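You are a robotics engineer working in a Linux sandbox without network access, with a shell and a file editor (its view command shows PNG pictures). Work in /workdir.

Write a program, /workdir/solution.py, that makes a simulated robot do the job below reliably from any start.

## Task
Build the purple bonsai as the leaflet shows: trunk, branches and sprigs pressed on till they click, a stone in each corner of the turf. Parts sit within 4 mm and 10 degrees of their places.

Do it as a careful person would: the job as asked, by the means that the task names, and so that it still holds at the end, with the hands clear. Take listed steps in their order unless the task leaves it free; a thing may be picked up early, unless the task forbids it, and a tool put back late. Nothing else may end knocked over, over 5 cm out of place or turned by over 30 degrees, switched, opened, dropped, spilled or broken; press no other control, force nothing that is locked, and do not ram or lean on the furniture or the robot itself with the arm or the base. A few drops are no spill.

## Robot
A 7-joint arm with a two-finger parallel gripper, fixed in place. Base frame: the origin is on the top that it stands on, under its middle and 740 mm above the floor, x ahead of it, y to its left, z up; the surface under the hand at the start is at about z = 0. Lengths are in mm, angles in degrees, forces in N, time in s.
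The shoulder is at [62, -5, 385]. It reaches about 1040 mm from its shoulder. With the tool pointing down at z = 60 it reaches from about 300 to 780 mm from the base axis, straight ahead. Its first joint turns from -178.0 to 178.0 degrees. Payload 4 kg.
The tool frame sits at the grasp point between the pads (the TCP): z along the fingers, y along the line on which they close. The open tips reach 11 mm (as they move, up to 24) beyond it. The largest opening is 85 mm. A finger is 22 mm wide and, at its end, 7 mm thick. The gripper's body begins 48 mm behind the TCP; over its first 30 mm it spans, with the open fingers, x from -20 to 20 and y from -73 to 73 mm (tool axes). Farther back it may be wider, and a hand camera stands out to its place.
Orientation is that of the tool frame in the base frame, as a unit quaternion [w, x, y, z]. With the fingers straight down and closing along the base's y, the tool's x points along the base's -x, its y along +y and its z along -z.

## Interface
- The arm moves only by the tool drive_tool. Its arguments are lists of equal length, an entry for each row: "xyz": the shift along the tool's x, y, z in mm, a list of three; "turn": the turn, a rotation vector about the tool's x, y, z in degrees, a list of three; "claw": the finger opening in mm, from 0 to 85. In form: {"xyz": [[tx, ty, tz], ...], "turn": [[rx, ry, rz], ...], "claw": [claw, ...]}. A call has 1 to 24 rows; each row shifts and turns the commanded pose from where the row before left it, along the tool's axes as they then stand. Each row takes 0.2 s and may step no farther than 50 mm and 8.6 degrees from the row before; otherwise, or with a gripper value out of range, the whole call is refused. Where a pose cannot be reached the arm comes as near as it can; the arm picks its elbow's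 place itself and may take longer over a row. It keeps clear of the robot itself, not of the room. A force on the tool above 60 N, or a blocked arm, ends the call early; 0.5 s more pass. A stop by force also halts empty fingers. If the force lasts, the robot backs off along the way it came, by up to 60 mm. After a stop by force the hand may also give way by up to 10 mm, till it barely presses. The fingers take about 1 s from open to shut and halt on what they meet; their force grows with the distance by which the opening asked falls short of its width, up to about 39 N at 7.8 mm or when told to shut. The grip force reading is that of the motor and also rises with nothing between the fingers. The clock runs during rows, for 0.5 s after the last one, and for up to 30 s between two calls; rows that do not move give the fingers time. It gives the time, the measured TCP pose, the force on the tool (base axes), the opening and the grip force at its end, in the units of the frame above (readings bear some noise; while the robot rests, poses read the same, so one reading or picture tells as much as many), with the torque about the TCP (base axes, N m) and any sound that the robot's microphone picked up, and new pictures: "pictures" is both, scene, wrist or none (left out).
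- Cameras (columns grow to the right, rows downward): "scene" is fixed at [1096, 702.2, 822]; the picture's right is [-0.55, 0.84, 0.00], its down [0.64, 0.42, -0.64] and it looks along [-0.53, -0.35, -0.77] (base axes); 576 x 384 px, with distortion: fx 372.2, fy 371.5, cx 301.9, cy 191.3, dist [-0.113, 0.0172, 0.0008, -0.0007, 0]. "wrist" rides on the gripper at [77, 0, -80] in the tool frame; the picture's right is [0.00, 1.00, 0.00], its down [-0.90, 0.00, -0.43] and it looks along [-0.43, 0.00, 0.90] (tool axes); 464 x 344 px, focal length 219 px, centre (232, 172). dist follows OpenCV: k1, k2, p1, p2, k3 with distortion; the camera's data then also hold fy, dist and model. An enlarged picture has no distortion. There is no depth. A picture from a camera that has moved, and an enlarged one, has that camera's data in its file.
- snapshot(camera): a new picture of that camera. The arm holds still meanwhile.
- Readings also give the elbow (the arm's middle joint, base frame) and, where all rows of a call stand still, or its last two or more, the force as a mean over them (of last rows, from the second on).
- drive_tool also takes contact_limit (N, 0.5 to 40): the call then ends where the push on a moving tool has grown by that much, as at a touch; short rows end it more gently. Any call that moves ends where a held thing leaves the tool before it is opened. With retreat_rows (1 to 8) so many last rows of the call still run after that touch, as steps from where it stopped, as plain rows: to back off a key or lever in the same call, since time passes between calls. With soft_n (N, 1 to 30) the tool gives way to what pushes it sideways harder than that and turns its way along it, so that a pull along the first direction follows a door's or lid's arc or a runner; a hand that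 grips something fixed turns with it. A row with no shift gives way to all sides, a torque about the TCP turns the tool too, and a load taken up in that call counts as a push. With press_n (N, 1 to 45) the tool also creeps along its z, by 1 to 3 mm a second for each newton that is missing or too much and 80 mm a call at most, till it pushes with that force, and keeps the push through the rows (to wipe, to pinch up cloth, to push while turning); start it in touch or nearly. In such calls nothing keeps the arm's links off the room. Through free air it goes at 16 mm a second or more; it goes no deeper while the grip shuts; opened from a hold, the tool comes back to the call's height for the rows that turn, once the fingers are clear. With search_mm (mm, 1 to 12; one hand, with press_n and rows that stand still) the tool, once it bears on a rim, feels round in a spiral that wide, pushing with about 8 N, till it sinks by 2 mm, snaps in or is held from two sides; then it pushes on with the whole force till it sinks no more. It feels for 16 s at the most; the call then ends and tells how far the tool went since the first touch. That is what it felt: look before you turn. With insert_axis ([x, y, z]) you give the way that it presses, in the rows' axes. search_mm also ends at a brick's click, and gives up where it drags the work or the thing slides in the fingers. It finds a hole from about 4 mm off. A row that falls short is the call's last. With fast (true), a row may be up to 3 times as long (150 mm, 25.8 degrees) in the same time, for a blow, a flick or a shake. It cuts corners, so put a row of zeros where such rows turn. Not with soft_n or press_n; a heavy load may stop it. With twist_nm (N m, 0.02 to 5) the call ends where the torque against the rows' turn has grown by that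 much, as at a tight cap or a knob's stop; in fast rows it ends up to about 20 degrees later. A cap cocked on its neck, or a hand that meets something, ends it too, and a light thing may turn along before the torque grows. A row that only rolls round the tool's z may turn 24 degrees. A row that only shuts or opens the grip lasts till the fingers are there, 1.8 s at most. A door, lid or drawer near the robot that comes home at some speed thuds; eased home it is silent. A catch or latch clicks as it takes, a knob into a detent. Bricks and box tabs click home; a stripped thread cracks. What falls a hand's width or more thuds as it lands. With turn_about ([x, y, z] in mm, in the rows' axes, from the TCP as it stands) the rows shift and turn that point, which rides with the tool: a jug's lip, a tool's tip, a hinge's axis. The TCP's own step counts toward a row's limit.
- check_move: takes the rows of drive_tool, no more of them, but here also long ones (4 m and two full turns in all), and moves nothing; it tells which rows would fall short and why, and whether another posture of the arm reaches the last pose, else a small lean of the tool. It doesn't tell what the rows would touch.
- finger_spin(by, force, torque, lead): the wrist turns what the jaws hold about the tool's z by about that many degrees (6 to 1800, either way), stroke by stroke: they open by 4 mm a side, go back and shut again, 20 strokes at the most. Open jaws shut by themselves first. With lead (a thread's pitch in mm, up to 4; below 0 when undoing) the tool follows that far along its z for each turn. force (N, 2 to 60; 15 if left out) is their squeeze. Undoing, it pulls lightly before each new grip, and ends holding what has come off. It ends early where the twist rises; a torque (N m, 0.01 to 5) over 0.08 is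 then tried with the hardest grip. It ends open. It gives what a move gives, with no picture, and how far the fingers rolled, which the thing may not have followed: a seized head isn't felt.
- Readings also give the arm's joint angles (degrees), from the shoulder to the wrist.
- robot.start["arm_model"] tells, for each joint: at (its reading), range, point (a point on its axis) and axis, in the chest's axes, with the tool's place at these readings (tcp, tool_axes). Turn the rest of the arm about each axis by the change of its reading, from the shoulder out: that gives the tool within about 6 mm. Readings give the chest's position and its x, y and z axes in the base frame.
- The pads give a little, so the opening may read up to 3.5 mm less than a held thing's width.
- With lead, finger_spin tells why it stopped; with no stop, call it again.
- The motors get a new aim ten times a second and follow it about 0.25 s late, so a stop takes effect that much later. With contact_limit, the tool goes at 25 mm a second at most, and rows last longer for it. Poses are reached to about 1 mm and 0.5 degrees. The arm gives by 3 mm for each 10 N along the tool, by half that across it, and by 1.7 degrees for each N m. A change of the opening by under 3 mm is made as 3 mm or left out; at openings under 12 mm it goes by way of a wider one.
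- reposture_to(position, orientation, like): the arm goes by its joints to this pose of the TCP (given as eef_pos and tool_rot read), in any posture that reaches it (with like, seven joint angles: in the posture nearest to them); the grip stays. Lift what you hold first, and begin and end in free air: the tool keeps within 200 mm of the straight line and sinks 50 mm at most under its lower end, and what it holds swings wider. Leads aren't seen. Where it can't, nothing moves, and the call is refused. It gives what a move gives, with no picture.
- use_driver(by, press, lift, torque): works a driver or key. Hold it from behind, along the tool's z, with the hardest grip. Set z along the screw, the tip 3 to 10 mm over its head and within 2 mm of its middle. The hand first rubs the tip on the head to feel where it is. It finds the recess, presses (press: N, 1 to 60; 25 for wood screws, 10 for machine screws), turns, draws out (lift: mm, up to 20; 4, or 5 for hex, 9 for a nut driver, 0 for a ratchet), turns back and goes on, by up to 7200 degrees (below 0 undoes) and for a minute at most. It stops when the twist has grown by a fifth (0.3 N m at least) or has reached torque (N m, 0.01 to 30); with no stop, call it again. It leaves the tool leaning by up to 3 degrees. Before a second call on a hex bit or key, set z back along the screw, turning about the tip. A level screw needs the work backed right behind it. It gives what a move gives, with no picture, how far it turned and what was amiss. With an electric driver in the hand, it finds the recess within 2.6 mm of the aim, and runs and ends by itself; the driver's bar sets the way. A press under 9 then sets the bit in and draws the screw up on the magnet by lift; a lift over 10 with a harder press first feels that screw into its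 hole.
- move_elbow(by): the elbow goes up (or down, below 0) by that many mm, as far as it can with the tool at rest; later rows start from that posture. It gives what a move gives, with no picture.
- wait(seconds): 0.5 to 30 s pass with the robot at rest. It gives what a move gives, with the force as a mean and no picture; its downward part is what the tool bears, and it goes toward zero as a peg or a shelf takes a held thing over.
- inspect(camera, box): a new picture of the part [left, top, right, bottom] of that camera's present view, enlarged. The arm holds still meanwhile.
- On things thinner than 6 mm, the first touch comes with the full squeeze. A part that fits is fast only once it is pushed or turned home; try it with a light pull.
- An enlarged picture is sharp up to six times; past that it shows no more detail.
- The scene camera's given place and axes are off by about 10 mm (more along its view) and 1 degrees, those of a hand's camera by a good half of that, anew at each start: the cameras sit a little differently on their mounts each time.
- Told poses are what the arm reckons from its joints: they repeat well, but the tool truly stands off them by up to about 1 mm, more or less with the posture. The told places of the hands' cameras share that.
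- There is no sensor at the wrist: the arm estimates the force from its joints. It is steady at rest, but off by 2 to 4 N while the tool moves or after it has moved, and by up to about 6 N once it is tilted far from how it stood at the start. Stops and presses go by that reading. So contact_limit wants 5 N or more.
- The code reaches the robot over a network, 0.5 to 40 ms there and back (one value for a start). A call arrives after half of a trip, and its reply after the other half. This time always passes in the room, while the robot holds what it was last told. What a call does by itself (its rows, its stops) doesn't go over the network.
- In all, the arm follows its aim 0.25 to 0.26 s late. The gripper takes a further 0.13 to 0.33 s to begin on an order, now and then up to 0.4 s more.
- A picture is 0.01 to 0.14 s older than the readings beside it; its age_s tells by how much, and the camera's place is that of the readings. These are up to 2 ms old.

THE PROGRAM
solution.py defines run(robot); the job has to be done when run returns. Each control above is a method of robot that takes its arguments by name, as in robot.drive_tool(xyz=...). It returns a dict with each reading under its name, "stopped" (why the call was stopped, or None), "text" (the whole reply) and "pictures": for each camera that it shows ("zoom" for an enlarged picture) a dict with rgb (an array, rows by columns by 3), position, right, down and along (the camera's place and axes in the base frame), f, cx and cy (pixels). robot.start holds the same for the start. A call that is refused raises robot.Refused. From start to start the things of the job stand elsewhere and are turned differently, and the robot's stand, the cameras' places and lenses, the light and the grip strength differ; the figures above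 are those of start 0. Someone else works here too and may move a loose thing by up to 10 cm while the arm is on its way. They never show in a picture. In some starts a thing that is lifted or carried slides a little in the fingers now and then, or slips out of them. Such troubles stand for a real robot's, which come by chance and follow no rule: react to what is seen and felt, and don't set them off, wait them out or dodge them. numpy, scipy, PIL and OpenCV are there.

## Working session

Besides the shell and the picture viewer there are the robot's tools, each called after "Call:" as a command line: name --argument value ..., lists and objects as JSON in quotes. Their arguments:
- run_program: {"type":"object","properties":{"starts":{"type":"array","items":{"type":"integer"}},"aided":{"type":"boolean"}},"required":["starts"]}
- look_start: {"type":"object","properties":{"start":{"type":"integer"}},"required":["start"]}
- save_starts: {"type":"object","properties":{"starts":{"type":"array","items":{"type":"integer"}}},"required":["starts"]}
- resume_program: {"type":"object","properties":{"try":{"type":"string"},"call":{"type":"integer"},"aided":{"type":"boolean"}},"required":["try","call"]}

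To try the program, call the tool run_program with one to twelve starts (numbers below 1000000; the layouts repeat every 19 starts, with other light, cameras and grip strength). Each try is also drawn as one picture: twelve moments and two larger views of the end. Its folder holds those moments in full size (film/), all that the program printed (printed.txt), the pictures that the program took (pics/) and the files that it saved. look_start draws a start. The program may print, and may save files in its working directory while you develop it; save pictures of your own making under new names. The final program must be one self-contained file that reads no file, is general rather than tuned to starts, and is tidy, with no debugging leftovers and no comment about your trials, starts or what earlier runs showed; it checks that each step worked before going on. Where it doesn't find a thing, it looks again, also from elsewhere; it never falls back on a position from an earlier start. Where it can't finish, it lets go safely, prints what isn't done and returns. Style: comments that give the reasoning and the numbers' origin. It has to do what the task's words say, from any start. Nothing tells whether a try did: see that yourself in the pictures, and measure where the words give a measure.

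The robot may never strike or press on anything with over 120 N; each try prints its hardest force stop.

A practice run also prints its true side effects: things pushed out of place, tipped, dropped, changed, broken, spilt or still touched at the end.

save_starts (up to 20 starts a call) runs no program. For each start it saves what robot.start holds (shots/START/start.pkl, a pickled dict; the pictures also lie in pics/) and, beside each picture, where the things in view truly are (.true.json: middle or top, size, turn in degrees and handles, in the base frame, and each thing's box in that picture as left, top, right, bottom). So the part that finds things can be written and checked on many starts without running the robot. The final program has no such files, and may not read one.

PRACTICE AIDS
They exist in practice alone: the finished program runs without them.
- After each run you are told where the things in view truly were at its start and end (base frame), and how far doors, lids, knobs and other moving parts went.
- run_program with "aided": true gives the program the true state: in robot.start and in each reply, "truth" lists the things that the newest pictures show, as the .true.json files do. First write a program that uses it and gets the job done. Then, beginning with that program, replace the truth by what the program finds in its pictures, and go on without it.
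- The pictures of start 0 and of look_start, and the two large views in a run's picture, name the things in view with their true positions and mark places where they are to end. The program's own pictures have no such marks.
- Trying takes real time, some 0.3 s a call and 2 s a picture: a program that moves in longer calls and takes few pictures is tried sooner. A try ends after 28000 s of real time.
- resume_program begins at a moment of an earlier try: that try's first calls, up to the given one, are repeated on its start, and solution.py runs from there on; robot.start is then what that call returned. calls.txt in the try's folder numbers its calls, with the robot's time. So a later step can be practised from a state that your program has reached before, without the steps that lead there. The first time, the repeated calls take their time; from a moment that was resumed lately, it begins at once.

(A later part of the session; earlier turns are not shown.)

```bash
cd /workdir && ls && wc -l src/* && cat tr.sh ln.sh lg.sh
```

```text
__pycache__
build.sh
dev.py
exp
lg.sh
ln.sh
mont.py
pics
prep.py
runs
shots
solution.py
src
start0
tmp
tr.sh
   100 src/00_head.py
    25 src/05_dev.py
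    93 src/10_kin.py
   342 src/20_vision.py
    68 src/30_hand.py
    52 src/39_limbs.py
   255 src/40_parts.py
   189 src/50_plan.py
   136 src/60_arm.py
   104 src/70_find.py
   252 src/72_find_parts.py
   237 src/80_bench.py
   324 src/85_hold.py
   263 src/90_job.py
  2440 total
#!/bin/bash
# tr.sh run [n] : steps and troubles, compact
for d in /workdir/runs/$1*; do echo "## $d"; grep -n "=====\|TROUBLE\|Error" $d/log.txt | sed -e 's/===== /|/; s/TROUBLE/!/; s/ on the / /; s/ branch//; s/  */ /g; s/: */:/' | head -${2:-30} | tr '\n' ';' | cut -c1-${W:-1500}; echo; done
#!/bin/bash
# ln.sh run_start from to : compact log lines
f=$(ls -d /workdir/runs/$1*|head -1)/log.txt
sed -n "$2,$3p" $f | grep -v " dq \|${X:-picture}\| wait \|reposture\| route \|STATE\|^ *[~^]*$\|drive_tool {} -> [^|]*$" | sed -e "s/joints allow a turn[^|]*//; s/np.float64//g; s/array//g; s/drive_tool/D/; s/contact_limit/cl/; s/'insert_axis': \[[^]]*\]//; s/the commanded pose.*//; s/: the force on the tool changed.*//; s/  */ /g" | cut -c1-${W:-200}
#!/bin/bash
# lg.sh run [from-pattern] [n] : compact log
f=$(ls -d /workdir/runs/$1*|head -1)/log.txt
awk -v p="${2:-.}" 'f||$0~p{f=1;print}' $f | grep -v " dq \|picture\| wait \|reposture\| route \|STATE\|^ *[~^]*$" | sed -e 's/joints allow a turn[^|]*//; s/np.float64//g; s/array//g; s/drive_tool/D/; s/contact_limit/cl/; s/  */ /g' | cut -c1-${W:-260} | head -${3:-60}
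```

```bash
cd /workdir && ./tr.sh 025 40
```

```text
## /workdir/runs/025_start0
93:98 |stone 1;174:161 |stone 2;247:207 |stone 3;326:255 |stone 4;409:303 |trunk;516:381 |long;659:478 |short;745:547 |forked;784:573 ! the forked is not to be made out in the fingers;845:621 ! the arm was stopped on its way (the arm was blocked (upper arm on something outside); the commanded pose is now the measured one);852:623 ! the arm was stopped on its way (the arm was blocked (upper arm on something outside); the commanded pose is now the measured one);

## /workdir/runs/025_start1
95:101 |stone 1;170:154 |stone 2;247:200 |stone 3;326:259 |stone 4;403:309 |trunk;558:424 |long;794:621 |short;839:644 ! the short is not to be made out in the fingers;847:647 ! the arm was stopped on its way (the held thing left the tool; the commanded pose is now the measured one);922:699 ! no short is to be found;

## /workdir/runs/025_start2
93:95 |stone 1;166:144 |stone 2;239:188 |stone 3;318:243 |stone 4;405:302 |trunk;567:421 |long;734:555 |short;887:668 |forked;1090:836 ! the forked does not come to lie in a useful way;1295:997 ! the forked does not come to lie in a useful way;1500:1168 ! the forked does not come to lie in a useful way;

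## /workdir/runs/025_start4
97:103 |stone 1;170:155 |stone 2;249:211 |stone 3;332:260 ! the stone 3 is not in its place;406:300 |stone 4;483:341 |trunk;528:368 ! the trunk is not to be made out in the fingers;715:546 |long;858:640 |short;954:697 |forked;1137:857 |sprig 1 forked;1219:912 |sprig 2 forked;1292:957 |sprig 3 forked;1322:967 ! the sprig has been moved;
```

```bash
cd /workdir && cat src/00_head.py src/30_hand.py src/50_plan.py
```

```text
from copy import copy
from functools import cached_property, lru_cache

import cv2
import numpy as np
from scipy import ndimage
from scipy.optimize import least_squares
from scipy.sparse.csgraph import dijkstra
from scipy.spatial import ConvexHull, cKDTree
from scipy.spatial.transform import Rotation

# ---------------------------------------------------------------- geometry
# Poses are 4 x 4 matrices, lengths mm, angles degrees unless said otherwise.

EX, EY, UP = np.eye(3)


def unit(v):
    v = np.asarray(v, float)
    return v / np.maximum(np.linalg.norm(v, axis=-1, keepdims=True), 1e-12)


def norm(v):
    return np.linalg.norm(v, axis=-1)


def rot(vector):
    """Rotation matrix of a rotation vector in degrees."""
    return Rotation.from_rotvec(np.radians(vector)).as_matrix()


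def rotvec(matrix):
    return np.degrees(Rotation.from_matrix(matrix).as_rotvec())


def pose(place=(0, 0, 0), axes=np.eye(3)):
    place, axes = np.asarray(place, float), np.asarray(axes, float)
    out = np.zeros(np.broadcast_shapes(place.shape[:-1], axes.shape[:-2]) + (4, 4))
    out[..., :3, :3], out[..., :3, 3], out[..., 3, 3] = axes, place, 1
    return out


def inv(T):
    back = np.swapaxes(T[..., :3, :3], -1, -2)
    return pose(-(back @ T[..., :3, 3:])[..., 0], back)


def apply(T, points):
    """Points (n x 3, or one) carried by a pose or by a stack of poses."""
    points = np.asarray(points, float)
    if points.ndim == 1:
        return T[..., :3, :3] @ points + T[..., :3, 3]
    return points @ np.swapaxes(T[..., :3, :3], -1, -2) + T[..., None, :3, 3]


def shifted(T, by):
    return pose(T[..., :3, 3] + by, T[..., :3, :3])


def nudged(T, six, about=None):
    """T shifted by six[:3] and turned by six[3:] (base axes) about a point, by default its origin."""
    about = T[:3, 3] if about is None else about
    turn = rot(six[3:6])
    return pose(turn @ (T[:3, 3] - about) + about + six[:3], turn @ T[:3, :3])


def frame_zy(z, y):
    """Axes with this z, and y as near to the given one as can be."""
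    z = unit(z)
    x = unit(np.cross(y, z))
    return np.stack([x, np.cross(z, x), np.broadcast_to(z, x.shape)], -1)


def heading(azimuth, elevation=0.0):
    a, e = np.broadcast_arrays(np.radians(azimuth), np.radians(elevation))
    return np.stack([np.cos(a) * np.cos(e), np.sin(a) * np.cos(e), np.sin(e)], -1)


def azimuth_of(v):
    return np.degrees(np.arctan2(v[..., 1], v[..., 0]))


def wrap(angle):
    return (angle + 180.0) % 360.0 - 180.0


def angle_between(a, b):
    return np.degrees(np.arccos(np.clip(np.sum(unit(a) * unit(b), -1), -1, 1)))


def gap(A, B):
    """Distance and angle between two poses."""
    return norm(A[:3, 3] - B[:3, 3]), norm(rotvec(A[:3, :3].T @ B[:3, :3]))


def between(A, B, share):
    turn = rotvec(A[:3, :3].T @ B[:3, :3])
    return pose(A[:3, 3] + share * (B[:3, 3] - A[:3, 3]), A[:3, :3] @ rot(share * turn))


# ---------------------------------------------------------------- the gripper

def tip_depth(opening):
    """How far the fingertips reach beyond the TCP: they ride on 57 mm links, from 11 mm when open to 24 when shut."""
    return np.sqrt(57.15 ** 2 - (opening / 2 - 5.5) ** 2) - 32.55


@lru_cache(None)
def hand_boxes(opening):
    """The hand as boxes (low corner, high corner) in the tool frame, measured in pictures of it. Pads come first."""
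    h, t = opening / 2, tip_depth(opening)
    finger = [[(-11, h, t - 38), (11, h + 6.5, t)],  # pad
              [(-8, h + 6.5, t - 38), (8, h + 12.7, t - 8)],  # the finger behind it
              [(-19.5, h, t - 56), (19.5, h + 17, t - 38)],  # inner knuckle
              [(-14, h + 17, t - 56), (14, h + 33, t - 39)],  # outer knuckle
              [(-20, h, -95), (20, max(h + 33, 66), t - 56)]]  # linkage
    boxes = []
    for low, high in finger:
        boxes += [[low, high], [(low[0], -high[1], low[2]), (high[0], -low[1], high[2])]]
    boxes += [[(-20, -43, -95), (20, 43, -48)],  # palm
              [(-32, -40, -100), (32, 40, -62)],  # housing
              [(-38, -38, -250), (38, 38, -92)],  # wrist
              [(-57, -19, -122), (-36, 19, -80)],  # box on the wrist's back
              [(36, -20, -125), (101, 20, -74)],  # hand camera and its bracket
              [(30, -47, -178), (82, 47, -125)]]  # the arm's own camera housing
    return np.array(boxes, float)


@lru_cache(None)
def hand_corners(opening):
    return np.vstack([block(*box.T) for box in hand_boxes(opening)])


def hand_body(opening):
    """The fingers and the palm as the hand camera sees them: they hide a little more than their boxes."""
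    solids = [block(*zip(low - 1, high + 1)) for low, high in hand_boxes(round(opening))[:8]]
    solids.append(block((-20, 26), (-85, 85), (-56, -46)))
    return screen_of(solids, held=True)


def robot_body(kin, q, opening):
    """The whole robot as the scene camera sees it, with room for that camera's own error."""
    tool, points, _ = kin.chain(q)
    ball = np.vstack([drum(0, 0, -45, 45, 40, count=8), ring([0, 0, 0], 60, 8)])
    joints = [[60, 0, 140], points[1], points[3], points[5], tool[:3, 3] - 220 * tool[:3, 2]]
    solids = [np.vstack([ball + a, ball + b]) for a, b in zip(joints, joints[1:])]
    solids += [apply(tool, block(*zip(low - 3, high + 3))) for low, high in hand_boxes(round(opening))]
    solids += [block((-97, 123), (-135, 220), (50, 104)), drum(-55, 175, 100, 600, 35, count=8)]
    return screen_of(solids)


def gap_to_balls(tools, opening, balls, boxes=slice(None), most=40.0):
    """For each tool pose, the least distance (up to `most`) from the hand's boxes to the balls (x, y, z, radius)."""
    gaps = np.full(len(tools), most)
    low, high = hand_boxes(opening)[boxes].astype(np.float32).transpose(1, 0, 2)
    for first in range(0, len(tools), 256):
        some = tools[first:first + 256]
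        local = apply(inv(some), balls[:, :3]).astype(np.float32)
        roomy = (most + balls[:, 3:]).astype(np.float32)
        which, ball = np.nonzero(np.all((local > low.min(0) - roomy) & (local < high.max(0) + roomy), -1))
        points, least = local[which, ball], np.full(len(which), np.inf, np.float32)
        for a, b in zip(low, high):
            outside = np.maximum(np.maximum(a - points, points - b), 0)
            least = np.minimum(least, np.einsum("nk,nk->n", outside, outside))
        np.minimum.at(gaps, first + which, np.sqrt(least) - balls[ball, 3])
    return gaps


# ---------------------------------------------------------------- keeping clear and planning

class Trouble(Exception):
    """A step did not work as planned."""


def faces(corners):
    """The planes (outward normal, offset) of a convex block."""
    return np.unique(ConvexHull(corners).equations.round(4), axis=0).astype(np.float32)


# The robot's own stand, measured in pictures: the plate, the foot under it, the pole and the arm's column.
STAND_BLOCKS = [faces(block((-97, 123), (-135, 220), (50, 104))), faces(drum(0, 0, -10, 60, 115, count=8)),
                faces(drum(-55, 175, 100, 1500, 45, count=8))]
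STAND_BALLS = loop_balls([(-89, -127, 96), (115, -127, 96), (115, 212, 96), (-89, 212, 96)], 8, 16)
COLUMN = faces(drum(60, 0, 100, 440, 62, count=8))


class Obstacles:
    """What the robot has to keep clear of: convex blocks and balls. Gaps are told up to FAR."""

    FAR = 40.0

    def __init__(self, blocks, balls):
        self.blocks, self.balls = blocks, balls
        self.tree = cKDTree(self.balls[:, :3])

    def block_gap(self, points, radii=0.0, blocks=None):
        """The least gap of each group of balls (groups x balls x 3) to the blocks."""
        points = points.astype(np.float32)
        gaps = np.full(len(points), self.FAR)
        middle = points.mean(1)
        size = norm(points - middle[:, None]).max(1) + np.max(radii)
        for planes in blocks or self.blocks + [COLUMN]:
            near = (middle @ planes[:, :3].T + planes[:, 3]).max(1) < size + self.FAR
            outside = np.full(points[near].shape[:2], -np.inf, np.float32)
            for plane in planes:
                np.maximum(outside, points[near] @ plane[:3] + plane[3], outside)
            gaps[near] = np.minimum(gaps[near], (outside - radii).min(1))
        return gaps

    def ball_gap(self, points, radii):
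        distance, nearest = self.tree.query(points, 3, distance_upper_bound=self.FAR + np.max(radii) + 10)
        return np.minimum(((distance - np.r_[self.balls[:, 3], 0][nearest]).min(-1) - radii).min(1), self.FAR)

    def hand_gap(self, tools, opening, most=FAR):
        near = self.balls[cKDTree(tools[:, :3, 3] - 110 * tools[:, :3, 2]).query(self.balls[:, :3])[0] < 170 + most]
        return np.minimum(self.block_gap(apply(tools, hand_corners(opening))), gap_to_balls(tools, opening, near, most=most))

    def load_gap(self, tools, load):
        points = apply(tools, load[:, :3])
        return np.minimum(self.block_gap(points, load[:, 3]), self.ball_gap(points, load[:, 3]))

    def arm_gap(self, kin, q):
        """The links, about 95 mm thick, as rows of balls."""
        tools, points, _ = kin.chain(q)
        shoulder, elbow, wrist, flange = points[:, 1], points[:, 3], points[:, 5], tools[:, :3, 3] - 255 * tools[:, :3, 2]
        upper = shoulder[:, None] + np.linspace(0.4, 1, 5)[:, None] * (elbow - shoulder)[:, None]
        fore = np.concatenate([elbow[:, None] + np.linspace(0.15, 1, 6)[:, None] * (wrist - elbow)[:, None], flange[:, None]], 1)
        return np.minimum.reduce([self.block_gap(upper, 55, self.blocks), self.block_gap(fore, 52), self.ball_gap(fore, 52)])


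JOINT_WEIGHT = np.array([1.0, 1.0, 0.6, 0.8, 0.5, 0.6, 0.25])  # about how far each joint swings the hand
SWIVELS = (0, -25, 25, -55, 55)


def short_of(value, wish):
    """0 where a value is as good as wished, rising to 1 as it falls to nothing."""
    return np.clip(1 - value / wish, 0, None)


def best_postures(kin, obstacles, stations, near):
    """For tool poses that follow each other on short straight ways (stations x ways x 4 x 4): the cost of each way
    (inf where the arm cannot go it) and the best posture at its first station."""
    q = np.stack([kin.postures(station, SWIVELS) for station in stations])
    slack = kin.slack(q).min(0)
    fine = (slack > 3) & (np.abs(q - q[0]).max((0, 3)) < 50)
    cost = np.full(fine.shape, np.inf)
    if fine.any():
        ways = q[:, fine]
        gap_left = np.min([obstacles.arm_gap(kin, postures) for postures in ways[:2]], 0)
        # A straight wrist or elbow makes small moves of the tool into large ones of the joints.
        bent = short_of(np.abs(ways[..., 5]).min(0), 25) + short_of(ways[..., 3].min(0), 25)
        cost[fine] = np.where(gap_left > 4, 2 * short_of(slack[fine], 15) + 2 * short_of(gap_left, 30) + 2 * bent
                              + np.abs(ways[0] - near) @ JOINT_WEIGHT / 300, np.inf)
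    cost += np.tile(np.abs(SWIVELS), 2) / 120
    best = cost.argmin(1)
    rows = np.arange(len(best))
    return cost[rows, best], q[0, rows, best]


BACK_OFF, LIFT = 70.0, 40.0  # the open hand comes and goes along its fingers; the full hand goes up and down


def rate_grips(kin, obstacles, tools, widths, spare, near, least=1.2, way=UP):
    """The cost of taking or leaving a thing with the hand at each of these poses, and the postures there."""
    clear = np.full(len(tools), 8.0)
    for width in np.unique(widths):
        for back, up, opening in ([(0, 0, width), (0, 0, width + spare)] + [(b, 0, width + spare) for b in (20, 45, BACK_OFF)]
                                  + [(0, u, width) for u in (15, LIFT)]):
            rows = np.nonzero((widths == width) & (clear > least))[0]
            moved = shifted(tools[rows] @ pose([0, 0, -back]), up * way)
            over_table = apply(moved, hand_corners(opening))[..., 2].min(1, initial=99) > least
            clear[rows[~over_table]] = least
            if over_table.any():
                rows = rows[over_table]
                clear[rows] = np.minimum(clear[rows], obstacles.hand_gap(moved[over_table], opening, 8) - 0.04 * (back + up))
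    cost, q = np.full(len(tools), np.inf), np.zeros((len(tools), 7))
    rows = clear > least
    if rows.any():
        at = tools[rows]
        cost[rows], q[rows] = best_postures(kin, obstacles, [at, at @ pose([0, 0, -BACK_OFF]), shifted(at, LIFT * way)], near)
    return cost + 4 * short_of(clear, 7) ** 2, q


def loose_grips(kin, obstacles, part, count=1500):
    """Random pinches on a part's holds, among those that the arm can reach and that keep the hand off the table.
    Near the end of its reach few will do, and only fingers that point away from the shoulder."""
    way = part.middle - kin.shoulder
    far = np.clip((norm(way) - 800) / 200, 0, 1)
    random, kind, many = np.random.default_rng(part.failures), part.kind, int((20 + 50 * far) * count)
    holds = kind.holds[random.integers(len(kind.holds), size=many)]
    widths = 2 * holds[:, 3]
    fingers = heading(azimuth_of(way) + random.uniform(-1, 1, many) * (180 - 135 * far), -np.degrees(np.arcsin(random.uniform(0.15, 1, many))))
    axes = frame_zy(fingers, np.cross(UP, fingers) + 1e-6) @ axis_turns(UP, random.normal(0, 25, many) + random.choice((0, 180), many))
    upright = fingers[:, 2] < -0.9
    axes[upright] = axes[upright] @ axis_turns(UP, random.uniform(0, 360, upright.sum()))
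    depth = random.uniform(3.5, 10, many)  # of the pad past the hold's middle
    tools = pose(apply(part.pose, holds[:, :3]), axes) @ pose(np.column_stack([random.uniform(-5, 5, many), 0 * depth, depth - tip_depth(widths)]))
    rows = np.nonzero((kin.slack(kin.postures(tools, (0, -40, 40))) > 3).any(1))[0][:4 * count]
    for width in np.unique(widths):
        some = rows[widths[rows] == width]
        rows = np.setdiff1d(rows, some[obstacles.block_gap(apply(tools[some], hand_corners(width + kind.spare))) < 1])
    rows = rows[:count]
    weight_arm = norm(holds[rows, :3] - kind.middle) / 60  # far from its middle a part hangs askew
    return kind.pinches(inv(part.pose) @ tools[rows], widths[rows], 1.5 + weight_arm + short_of(depth[rows], 7))


def find_route(kin, obstacles, start, goal, opening, load=None, allowed=None):
    """Postures to go through, joint by joint, or None. Tries the shortest ways through a cloud of raised postures
    and checks only those. `allowed` says where the tool may be."""

    def gaps(q):
        tools = kin.forward(q)
        found = np.minimum(obstacles.hand_gap(tools, opening, 25), obstacles.arm_gap(kin, q))
        found = found if load is None else np.minimum(found, obstacles.load_gap(tools, load))
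        return (found if allowed is None else np.where(allowed(tools[:, :3, 3]), found, -1)), tools[:, :3, 3]

    end_gaps, ends = gaps(np.array([start, goal]))

    def free(q):
        """20 mm to spare, except near an end that is itself closer than that to something."""
        found, places = gaps(q)
        return found > np.minimum(20, (end_gaps - 1.5 + 0.12 * norm(places[:, None] - ends)).min(1))

    def way_is_free(a, b):
        steps = int(np.abs(b - a) @ JOINT_WEIGHT / 1.8) + 3
        return free(np.linspace(a, b, steps)).all()

    if way_is_free(start, goal):
        return [goal]
    random = np.random.default_rng(0)
    for count, scatter in ((50, 10), (200, 30)):
        share = np.r_[np.zeros(count // 4), np.ones(count // 4), random.random(count // 2)]
        cloud = start + share[:, None] * (goal - start)
        cloud += random.normal(0, scatter, cloud.shape) * (0.15 + 4 * share * (1 - share))[:, None]
        tools = kin.forward(cloud) @ pose(np.outer(random.uniform(0, 80, len(cloud)), -UP))
        cloud = kin.refine(shifted(tools, np.outer(random.uniform(0, 10 * scatter + 130, len(cloud)), UP)), cloud, 4)[0]
        nodes = np.vstack([start, goal, cloud[free(cloud) & (kin.slack(cloud) > 4)]])
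        length = norm((nodes[:, None] - nodes) * JOINT_WEIGHT) + 12
        length[0, 1] = length[1, 0] = 0  # no link
        known = set()
        for _ in range(3 * count):
            before = dijkstra(length, indices=1, return_predecessors=True)[1]
            if before[0] < 0:
                break
            route = [0]
            while route[-1] != 1:
                route.append(before[route[-1]])
            for a, b in zip(route, route[1:]):
                if (a, b) not in known and not way_is_free(nodes[a], nodes[b]):
                    length[a, b] = length[b, a] = 0
                    break
                known.add((a, b))
            else:
                return list(nodes[route[1:]])
    return None
```

```bash
cd /workdir && cat src/60_arm.py src/80_bench.py
```

```text
# ---------------------------------------------------------------- driving the arm

class Arm:
    """The robot's controls, with what has to be remembered between calls."""

    def __init__(self, robot):
        self.robot, self.reading = robot, robot.start
        self.kin = Kinematics(robot.start)
        self.aim = self.tool  # rows count from the commanded pose, not from the measured one
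        self.claw = 85.0
        self.mount = NOMINAL_MOUNT
        self.scene = View(robot.start["pictures"]["scene"], robot_body(self.kin, self.joints, self.opening), self.tool)
        self.wrist = robot.start["pictures"]["wrist"]
        self.settled, self.scene_is_calibrated = True, False
        self.clicks = 0  # how many snaps the microphone has heard

    @property
    def tool(self):
        w, x, y, z = self.reading["tool_rot"]
        return pose(self.reading["eef_pos"], Rotation.from_quat([x, y, z, w]).as_matrix())

    @property
    def joints(self):
        return np.array(self.reading["joint angles"], float)

    @property
    def opening(self):
        return float(self.reading["grip_width"])

    @property
    def force(self):
        return np.array(self.reading["ft_force"], float)

    def call(self, control, **arguments):
        try:
            self.reading = getattr(self.robot, control)(**arguments)
        except self.robot.Refused as refusal:
            raise Trouble(f"{control} was refused: {refusal}") from None
        self.settled = False
        self.listen(self.reading)
        log(control, {k: v for k, v in arguments.items() if k not in ("xyz", "turn", "claw", "like", "orientation", "position")}, "->", brief(self.reading))  # DEV
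        return self.reading["stopped"]

    def listen(self, reply):
        heard = [line for line in reply["text"].splitlines() if line.startswith("heard")]
        self.clicks += sum(line.count("snap") + line.count("click") for line in heard)

    def drive(self, poses, **options):
        """Rows through these poses. Returns why the call was stopped, or None."""
        steps = inv(np.array([self.aim, *poses[:-1]])) @ np.array(poses)
        stopped = self.call("drive_tool", xyz=steps[:, :3, 3].tolist(), turn=rotvec(steps[:, :3, :3]).tolist(),
                            claw=[self.claw] * len(poses), **options)
        self.aim = self.tool if stopped or "press_n" in options or gap(self.tool, poses[-1])[0] > 6 else poses[-1]
        return stopped

    def line(self, target, step=25.0, **options):
        """Straight to a pose, ending with a still row in which the arm catches up."""
        distance, angle = gap(self.aim, target)
        count = int(np.clip(np.ceil(max(distance / step, angle / 6)), 1, 23))
        return self.drive([between(self.aim, target, k / count) for k in range(1, count + 1)] + [target], **options)

    def glide(self, target, step=25.0):
        """A straight move that should meet nothing."""
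        stopped = self.line(target, step)
        if stopped or gap(self.tool, target)[0] > 6:
            raise Trouble(f"a straight move fell short ({stopped})")
        self.settled = True

    def ease(self):
        """After a push the arm is still wound up; it gives 1.5 to 3 mm for each 10 N."""
        for _ in range(4):
            if self.force[2] > 6:
                self.drive([shifted(self.aim, 0.17 * self.force[2] * UP)] * 2)

    def grip(self, opening):
        opening = float(np.clip(opening, 0, 85))
        if opening != self.claw:
            self.claw = opening
            self.drive([self.aim])

    def rest(self):
        if not self.settled:
            self.call("wait", seconds=0.5)
            self.settled = True

    def follow(self, route):
        """Goes through postures, in hops short enough for the robot to take them joint by joint as planned."""
        for goal in route:
            start = self.joints
            hops = int(max(np.abs(goal - start) @ JOINT_WEIGHT / 110, np.abs(goal - start).max() / 120)) + 1
            for share in np.arange(1, hops + 1) / hops:
                self.hop(start + share * (goal - start))

    def hop(self, q, splits=2):
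        target = self.kin.forward(q)
        x, y, z, w = Rotation.from_matrix(target[:3, :3]).as_quat().tolist()
        try:
            stopped = self.call("reposture_to", position=target[:3, 3].tolist(), orientation=[w, x, y, z], like=q.tolist())
        except Trouble:
            if splits == 0:
                raise
            self.hop((self.joints + q) / 2, splits - 1)
            return self.hop(q, splits - 1)
        log("   dq", (self.joints - q).round())  # DEV
        self.aim = target
        if stopped or gap(self.tool, target)[0] > 10:
            self.aim = self.tool
            raise Trouble(f"the arm was stopped on its way ({stopped or 'it met something'})")

    def camera(self):
        """The hand camera as it stands, without a new picture."""
        return View(self.wrist, hand_body(self.opening), self.tool, self.mount)

    def look(self, at=None, radius=None, camera="wrist"):
        """A new picture: the whole view, or enlarged to show a ball of this radius round a point."""
        self.rest()
        whole = self.camera() if camera == "wrist" else self.scene
        if at is None or not whole.shows(at):
            reply = self.robot.snapshot(camera=camera)
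        else:
            middle, depth = whole.project(at)
            share = np.clip(2 * radius * whole.focal[1] / depth / whole.size[1], 1 / 6, 1)
            corner = np.clip(middle - share * whole.size / 2, 0, (1 - share) * whole.size)
            reply = self.robot.inspect(camera=camera, box=[*corner.tolist(), *(corner + share * whole.size).tolist()])
        self.listen(reply)
        picture = reply["pictures"].get("zoom") or reply["pictures"][camera]
        DEV["truth"] = reply.get("truth")  # DEV
        if camera == "wrist":
            view = View(picture, hand_body(self.opening), self.tool, self.mount)
        else:
            view = View(picture, robot_body(self.kin, self.joints, self.opening), self.tool)
            view.pose = self.scene.pose
        keep(view, picture, self)  # DEV
        return view


# ---------------------------------------------------------------- the work bench: what is where, and moving over it

SPRIG_COUNT, PART_COUNT = 10, 18
BLACK_KINDS = (TRUNK, *BRANCHES.values())
ALL_KINDS = (SPRIG, STONE, *BLACK_KINDS)
LEAFLET = Shape([("white", sheet((-210.4, 210.4), (5, 306)))])
STAND_SCREEN = screen_of([block((-97, 123), (-135, 220), (50, 104)), drum(60, 0, 100, 440, 55, count=8), drum(-55, 175, 100, 600, 35, count=8)])
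POT = np.vstack([rounded(117, 72, 14, RIM + 1), rounded(117, 72, 14, 56), rounded(102, 57, 14, 0)])


class Bench:
    def __init__(self, robot):
        self.arm = Arm(robot)
        self.kin = self.arm.kin
        self.planter = self.table = self.leaflet = self.held = None
        self.boards, self.loose = [], []
        self.built = []  # the steps that are done
        self.surveyed, self.stale, self.counted = False, False, 0

    def tree(self):
        return [Part(step.kind, self.planter.pose @ step.seat) for step in self.built]

    def obstacles(self, without=None):
        """Till all things are found, the lowest 130 mm over the table count as taken, and the leaflet as larger."""
        doubt = 3 if self.surveyed else 35
        tent = np.vstack([sheet((-212 - doubt, 212 + doubt), (0, 308 + doubt)) - doubt * EY, block((-212, 212), (0, 260), [0])])
        rims = [chain_balls([(*a, 3), (*b, 3)], 8) for a, b in ((tent[0], tent[1]), (tent[1], tent[3]), (tent[3], tent[2]))]
        walls = [[0, -1, 0, TABLE_DEPTH - 45], [-1, 0, 0, TABLE_HALF + 250]]  # the bamboo wall's rails; the side wall
        things = [thing for thing in (self.planter, *self.boards, *self.loose, *self.tree()) if thing is not without]
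        blocks = [np.float32([[0, 0, 1, 0 if self.surveyed else -130]]), faces(apply(self.leaflet, tent)), *STAND_BLOCKS,
                  *(np.float32([wall] @ inv(self.table)) for wall in walls),
                  *(faces(apply(thing.pose, thing.kind.core)) for thing in things if thing.kind.core is not None)]
        balls = np.vstack([STAND_BALLS, placed_balls(self.leaflet, np.vstack(rims))] + [thing.balls for thing in things])
        if without is not None and without.on_peg:  # the peg inside it is in nobody's way
            balls = balls[norm(balls[:, :3] - apply(without.pose, [0, 0, 6])) > 13]
        return Obstacles(blocks, balls)

    def over_table(self, points, margin):
        local = apply(inv(self.table), points)
        return (np.abs(local[..., 0]) < TABLE_HALF - margin) & (local[..., 1] > margin) & (local[..., 1] < TABLE_DEPTH - margin)

    def in_planter(self, points, margin=0):
        return np.all(np.abs(apply(inv(self.planter.pose), points)[..., :2]) - margin < [110, 65], -1)

    def travel(self, q, tool, obstacles):
        """To a tool pose, in a posture near q. What is carried stays over the table, in case it should slip."""
        q, miss = self.kin.refine(tool, q)
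        ends = np.array([self.arm.tool[:3, 3], tool[:3, 3]])

        def allowed(places):
            return self.over_table(places, 60) | (norm((places[:, None] - ends)[..., :2]).min(1) < 70) | (self.held is None)

        load = self.held.balls if self.held else None
        route = find_route(self.kin, obstacles, self.arm.joints, q, round(self.arm.opening), load, allowed) if miss < 2 else None
        log("route", None if route is None else len(route), "miss %.1f" % miss, q.round())  # DEV
        if route is not None:
            self.arm.follow(route)
        return route is not None

    def vantage(self, target, distance, unlike=(), elevations=(88, 70, 55), rolled=False, steep=False):
        """Shows the hand camera a target, from a side (or with a roll) unlike that of earlier views. The target is
        put 12 degrees above the picture's middle, away from the fingers."""
        obstacles = self.obstacles()
        sides = np.vstack([heading(np.arange(0, 360, 30.0 if e < 85 else 360), e) for e in elevations])
        sight = target + sides[:, None] * np.arange(55, distance, 12)[:, None]
        hidden = short_of(np.minimum(obstacles.ball_gap(sight, 0), obstacles.block_gap(sight)), 20) if self.surveyed else 0 * sides[:, 0]
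        axes = frame_zy(-sides, EY)[:, None] @ axis_turns(UP, np.arange(0, 360, 30.0)) @ rot([-12, 0, 0])
        cameras = pose((target + distance * sides)[:, None], axes).reshape(-1, 4, 4)
        tools = cameras @ inv(self.arm.mount)
        cost, q = best_postures(self.kin, obstacles, [tools], self.arm.joints)
        cost += np.repeat(6 * hidden + 3 * steep * norm(sides[:, :2]), axes.shape[1]) + np.where(obstacles.hand_gap(tools, round(self.arm.opening)) > 25, 0, np.inf)
        for view in unlike:
            cost += 5 * short_of(angle_between(cameras[:, :3, 3] - target, view.pose[:3, 3] - target), 42)
            cost += 3 * rolled * short_of(angle_between(cameras[:, :3, 0], view.pose[:3, 0]), 80)
        if not any(self.travel(q[k], tools[k], obstacles) for k in np.argsort(cost)[:6] if np.isfinite(cost[k])):
            if distance > 450:
                raise Trouble("no place to look from")
            self.vantage(target, distance + 90, unlike, elevations, rolled, steep)

    def look_round(self, target, distance, radius, count, elevations=(88, 70, 55), from_above=False):
        views = []
        for _ in range(count):
            self.vantage(target, distance, views, elevations, steep=from_above and not views)
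            views.append(self.arm.look(target, radius).behind([self.held] if self.held else []))
        return views

    def find_room(self, view):
        planter = self.planter.pose if self.planter else find_planter([view])
        leaflet = None if planter is None else find_leaflet([view], planter)
        if leaflet is not None:
            self.planter = self.planter or Part(PLANTER, planter, play=(15, 15, 0.5, 0.05, 0.05, 5))
            self.leaflet, self.table = leaflet, find_table([view], leaflet)
        return leaflet is not None

    def calibrate(self):
        """Finds the planter, and with it how the two cameras really sit. Returns the views."""
        arm = self.arm
        arm.glide(shifted(arm.aim, max(420 - arm.aim[2, 3], 20) * UP))  # the leaflet is 270 mm high
        if not self.find_room(arm.scene) and not self.find_room(arm.look(camera="scene")):
            raise Trouble("the planter and the leaflet are not to be seen")
        DEV["tag"] = "cal"  # DEV
        views = []
        for distance in (400, 300, 260, 330, 260, 400):
            middle = apply(self.planter.pose, [0, 0, 60])
            self.vantage(middle, distance, views, rolled=True)
            views.append(arm.look(middle, 130 if distance < 400 else 220))
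            if len(views) == 1 and (found := find_planter(views)) is not None:
                self.planter.pose = found
        arm.mount = fit([self.planter], views, (20, 15, 10, 6, 4, 3, 2, 1.2, 0.8, 0.6), NOMINAL_MOUNT)
        ends = self.planter.pose @ level_poses([0, 0, 0], 180)
        self.planter.pose = ends[probe_score(ends, DISC_PROBES, views).argmax()]
        arm.mount = fit([self.planter], views, mount=arm.mount)
        log("planter", self.planter.pose[:3, 3], azimuth_of(self.planter.pose[:3, 0]), "match", self.planter.match, probe_score(ends, DISC_PROBES, views), "mount", arm.mount[:3, 3])  # DEV
        if self.planter.match < 0.4:
            raise Trouble("the planter could not be measured")
        return views

    def screened(self, views, pot=True):
        """The views, knowing what stands in the way of the loose parts."""
        screens = [STAND_SCREEN, screen_of([sheet((-215, 215), (0, 312))], self.leaflet)] + bool(pot) * [screen_of([POT], self.planter.pose)]
        return [view.behind(screens + self.tree()) for view in views]

    def assembly(self, play, pivot=(0, 0, 0)):
        """The planter and all that is on it, as one body. Stones lie less exactly, so they only hide things."""
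        solids, limbs = [(COLOURS[colour], corners) for colour, corners in PLANTER.shape.solids], []
        for step in self.built:
            shape = step.kind.shape
            solids += [("hidden" if step.kind is STONE else COLOURS[colour], apply(step.seat, corners)) for colour, corners in shape.solids]
            limbs += [placed_balls(step.seat, limb) for limb in shape.limbs]
        return Body(Shape(solids, limbs), self.planter.pose, play, pivot=pivot)

    def follow_planter(self, views):
        """Finds the planter again, where it was or elsewhere."""
        found = find_planter(views)
        starts = [self.planter.pose, *([] if found is None else found @ level_poses([0, 0, 0], 180))]
        bodies = []
        for start in starts:
            if angle_between(start[:3, 0], self.planter.pose[:3, 0]) < 90:
                bodies.append(self.assembly((8, 8, 0.3, 0.05, 0.05, 4)))
                bodies[-1].pose = start
                fit(bodies[-1:], views, (12, 8, 5, 3, 2, 1.2, 0.8))
        log("follow planter", [(b.pose[:3, 3], b.match) for b in bodies])  # DEV
        best = max(bodies, key=lambda body: body.match)
        if best.match > 0.3:
            self.planter.pose = best.pose

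    def watch_planter(self):
        """Someone may have moved the planter, or the hand may have dragged it. The scene camera tells."""
        DEV["tag"] = "watch"  # DEV
        middle, body = apply(self.planter.pose, [0, 0, 100]), self.assembly((4, 4, 0.3, 0.05, 0.05, 2))
        view = self.arm.look(middle, 170, "scene")
        fit([body], [view], (7, 5, 3, 2, 1.2, 0.8))
        log("watch", (body.pose - self.planter.pose)[:3, 3], "%.1f" % gap(body.pose, self.planter.pose)[1], "match %.2f" % body.match, body.seen)  # DEV
        if body.seen > 40 and (body.match < 0.3 or np.any(np.greater(gap(body.pose, self.planter.pose), (4, 2)))):
            self.follow_planter([self.arm.look(middle, 300, "scene")])
            self.follow_planter(self.look_round(apply(self.planter.pose, [0, 0, 100]), 330, 160, 2))
            body, view.play = self.assembly(None), SCENE_DOUBT  # the tree shows that camera's own error better than the rim did
            fit([body], [view], (8, 5, 3, 2, 1.2, 0.8))
            self.arm.scene.pose = view.fitted if body.match > 0.45 else view.pose

    def survey(self, views=()):
        """Looks over both halves of the table with both cameras, and finds everything anew."""
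        arm, halves = self.arm, []
        for x in (330, -370):
            DEV["tag"] = "near" if x > 0 else "far"  # DEV
            halves.append(self.look_round(apply(self.table, [x, 240, 20]), 420, 400, 3))
            DEV["tag"] = "scene"  # DEV
            close = arm.look(apply(self.planter.pose, [0, 0, 60]), 150, "scene")
            if not arm.scene_is_calibrated and (found := calibrate_scene(close, self.planter.pose)) is not None:
                arm.scene.pose, arm.scene_is_calibrated = found, True
                self.find_room(arm.scene)
            halves[-1].append(arm.look(apply(self.table, [-x, 240, 20]), 300, "scene"))
        (*near, far_scene), (*far, near_scene) = halves
        if arm.scene_is_calibrated:
            far_scene.pose = arm.scene.pose
            near, far = near + [near_scene], far + [far_scene]
        if self.counted:
            self.follow_planter([*near, *far])
        leaflet = Body(LEAFLET, self.leaflet, (10, 10, 0.1, 0.1, 0.1, 2))
        fit([leaflet], [view.behind([screen_of([POT], self.planter.pose)]) for view in [*views, *near, *far]], (15, 10, 6, 4, 3, 2))
        log("leaflet match", leaflet.match, (leaflet.pose - self.leaflet)[:3, 3])  # DEV
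        self.leaflet, self.surveyed = leaflet.pose, True
        boards = [find_board(kind, self.screened(some), apply(self.table, block(side * np.arange(100, 550, 20), np.arange(100, 450, 20), [0])))
                  for kind, some, side in zip(BOARDS, (near, far), (1, -1))]
        self.boards, self.loose = [board for board in boards if board], []
        self.take_stock([*views, *near, *far], apply(self.table, [0, 300, 0]), 800, ALL_KINDS)
        if self.built and sum(thing.kind is SPRIG for thing in self.loose + self.built) < SPRIG_COUNT:
            self.search_tree()
        self.stale, self.counted = False, len(self.loose) + len(self.built)

    def search_tree(self):
        """A sprig that has dropped may be caught between the twigs."""
        DEV["tag"] = "tree"  # DEV
        views = self.look_round(apply(self.planter.pose, [0, 0, 170]), 330, 170, 3, (55, 42, 30))
        places = apply(self.planter.pose, block(np.arange(-150, 130, 7), np.arange(-80, 140, 7), np.arange(TURF + 33, 260, 33)))
        views = [view.behind(self.loose) for view in self.screened(views)]
        self.loose += [part for part in find_sprigs(views, places) if not any(norm(part.middle - other.middle) < 25 for other in self.tree())]

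    def places(self, middle, radius):
        """A fine grid of points on the table, the boards and the turf, and which of them are in the planter."""
        places = around(middle * [1, 1, 0], radius, 7)
        on_leaflet, in_planter = apply(inv(self.leaflet), places), np.abs(apply(inv(self.planter.pose), places))
        inside = np.all(in_planter < [100, 55, 9], 1)
        free = inside | np.any(in_planter > [112, 67, 9], 1)
        free &= self.over_table(places, -12) & (norm(places - middle * [1, 1, 0]) < radius)
        free &= (np.abs(on_leaflet[:, 0]) > 212) | (on_leaflet[:, 1] < -5)
        for board in self.boards:
            places[np.all(np.abs(apply(inv(board.pose), places)) <= board.kind.core[-1], 1), 2] = BOARD_TOP
        places[inside, 2] = TURF
        return places[free], inside[free]

    def take_stock(self, views, middle, radius, kinds):
        """Finds the loose parts of these kinds round a point. They replace those that were thought to be there."""
        places, inside = self.places(middle, radius)
        outer, inner = self.screened(views), self.screened(views, pot=False)
        found, turf_too = [], bool(self.counted and inside.any())  # it is bare at first
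        for kind, finder in ((SPRIG, find_sprigs), (STONE, find_stones)):
            if kind in kinds:
                found += finder(outer, places[~inside]) + (finder(inner, places[inside]) if turf_too else [])
        for some, level in [(outer, 0)] + [(inner, TURF)] * turf_too:  # the turf is dark and green too
            wanted = [kind for kind in BLACK_KINDS if kind in kinds and all(part.kind is not kind for part in self.built + found)]
            found += find_black_parts(wanted, some, level, lambda p: self.over_table(p, -20) & (norm((p - middle)[:, :2]) < radius + 60)
                                      & (self.in_planter(p, 40) | (level == 0))) if wanted else []
        found = [part for part in found if not any(overlap(part, other) for other in self.tree())]

        def outdated(old):
            in_sight = sum(view.probe("open", ring(old.middle, 12, 6)).min() > 0.5 for view in outer) >= 2
            return (any(new.kind is old.kind and (old.kind in BLACK_KINDS or norm(new.middle - old.middle) < 25) for new in found)
                    or old.kind in kinds and in_sight and norm((old.middle - middle)[:2]) < radius - 25)

        self.loose = [old for old in self.loose if not outdated(old)] + found
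        for part in found:
            part.views = inner if part.middle[2] > TURF else outer
        log("stock", [(p.kind.name[:5], *p.middle.round().astype(int).tolist(), round(float(angle_between(p.pose[:3, 2], UP)))) for p in found], len(self.loose))  # DEV
        return found
```

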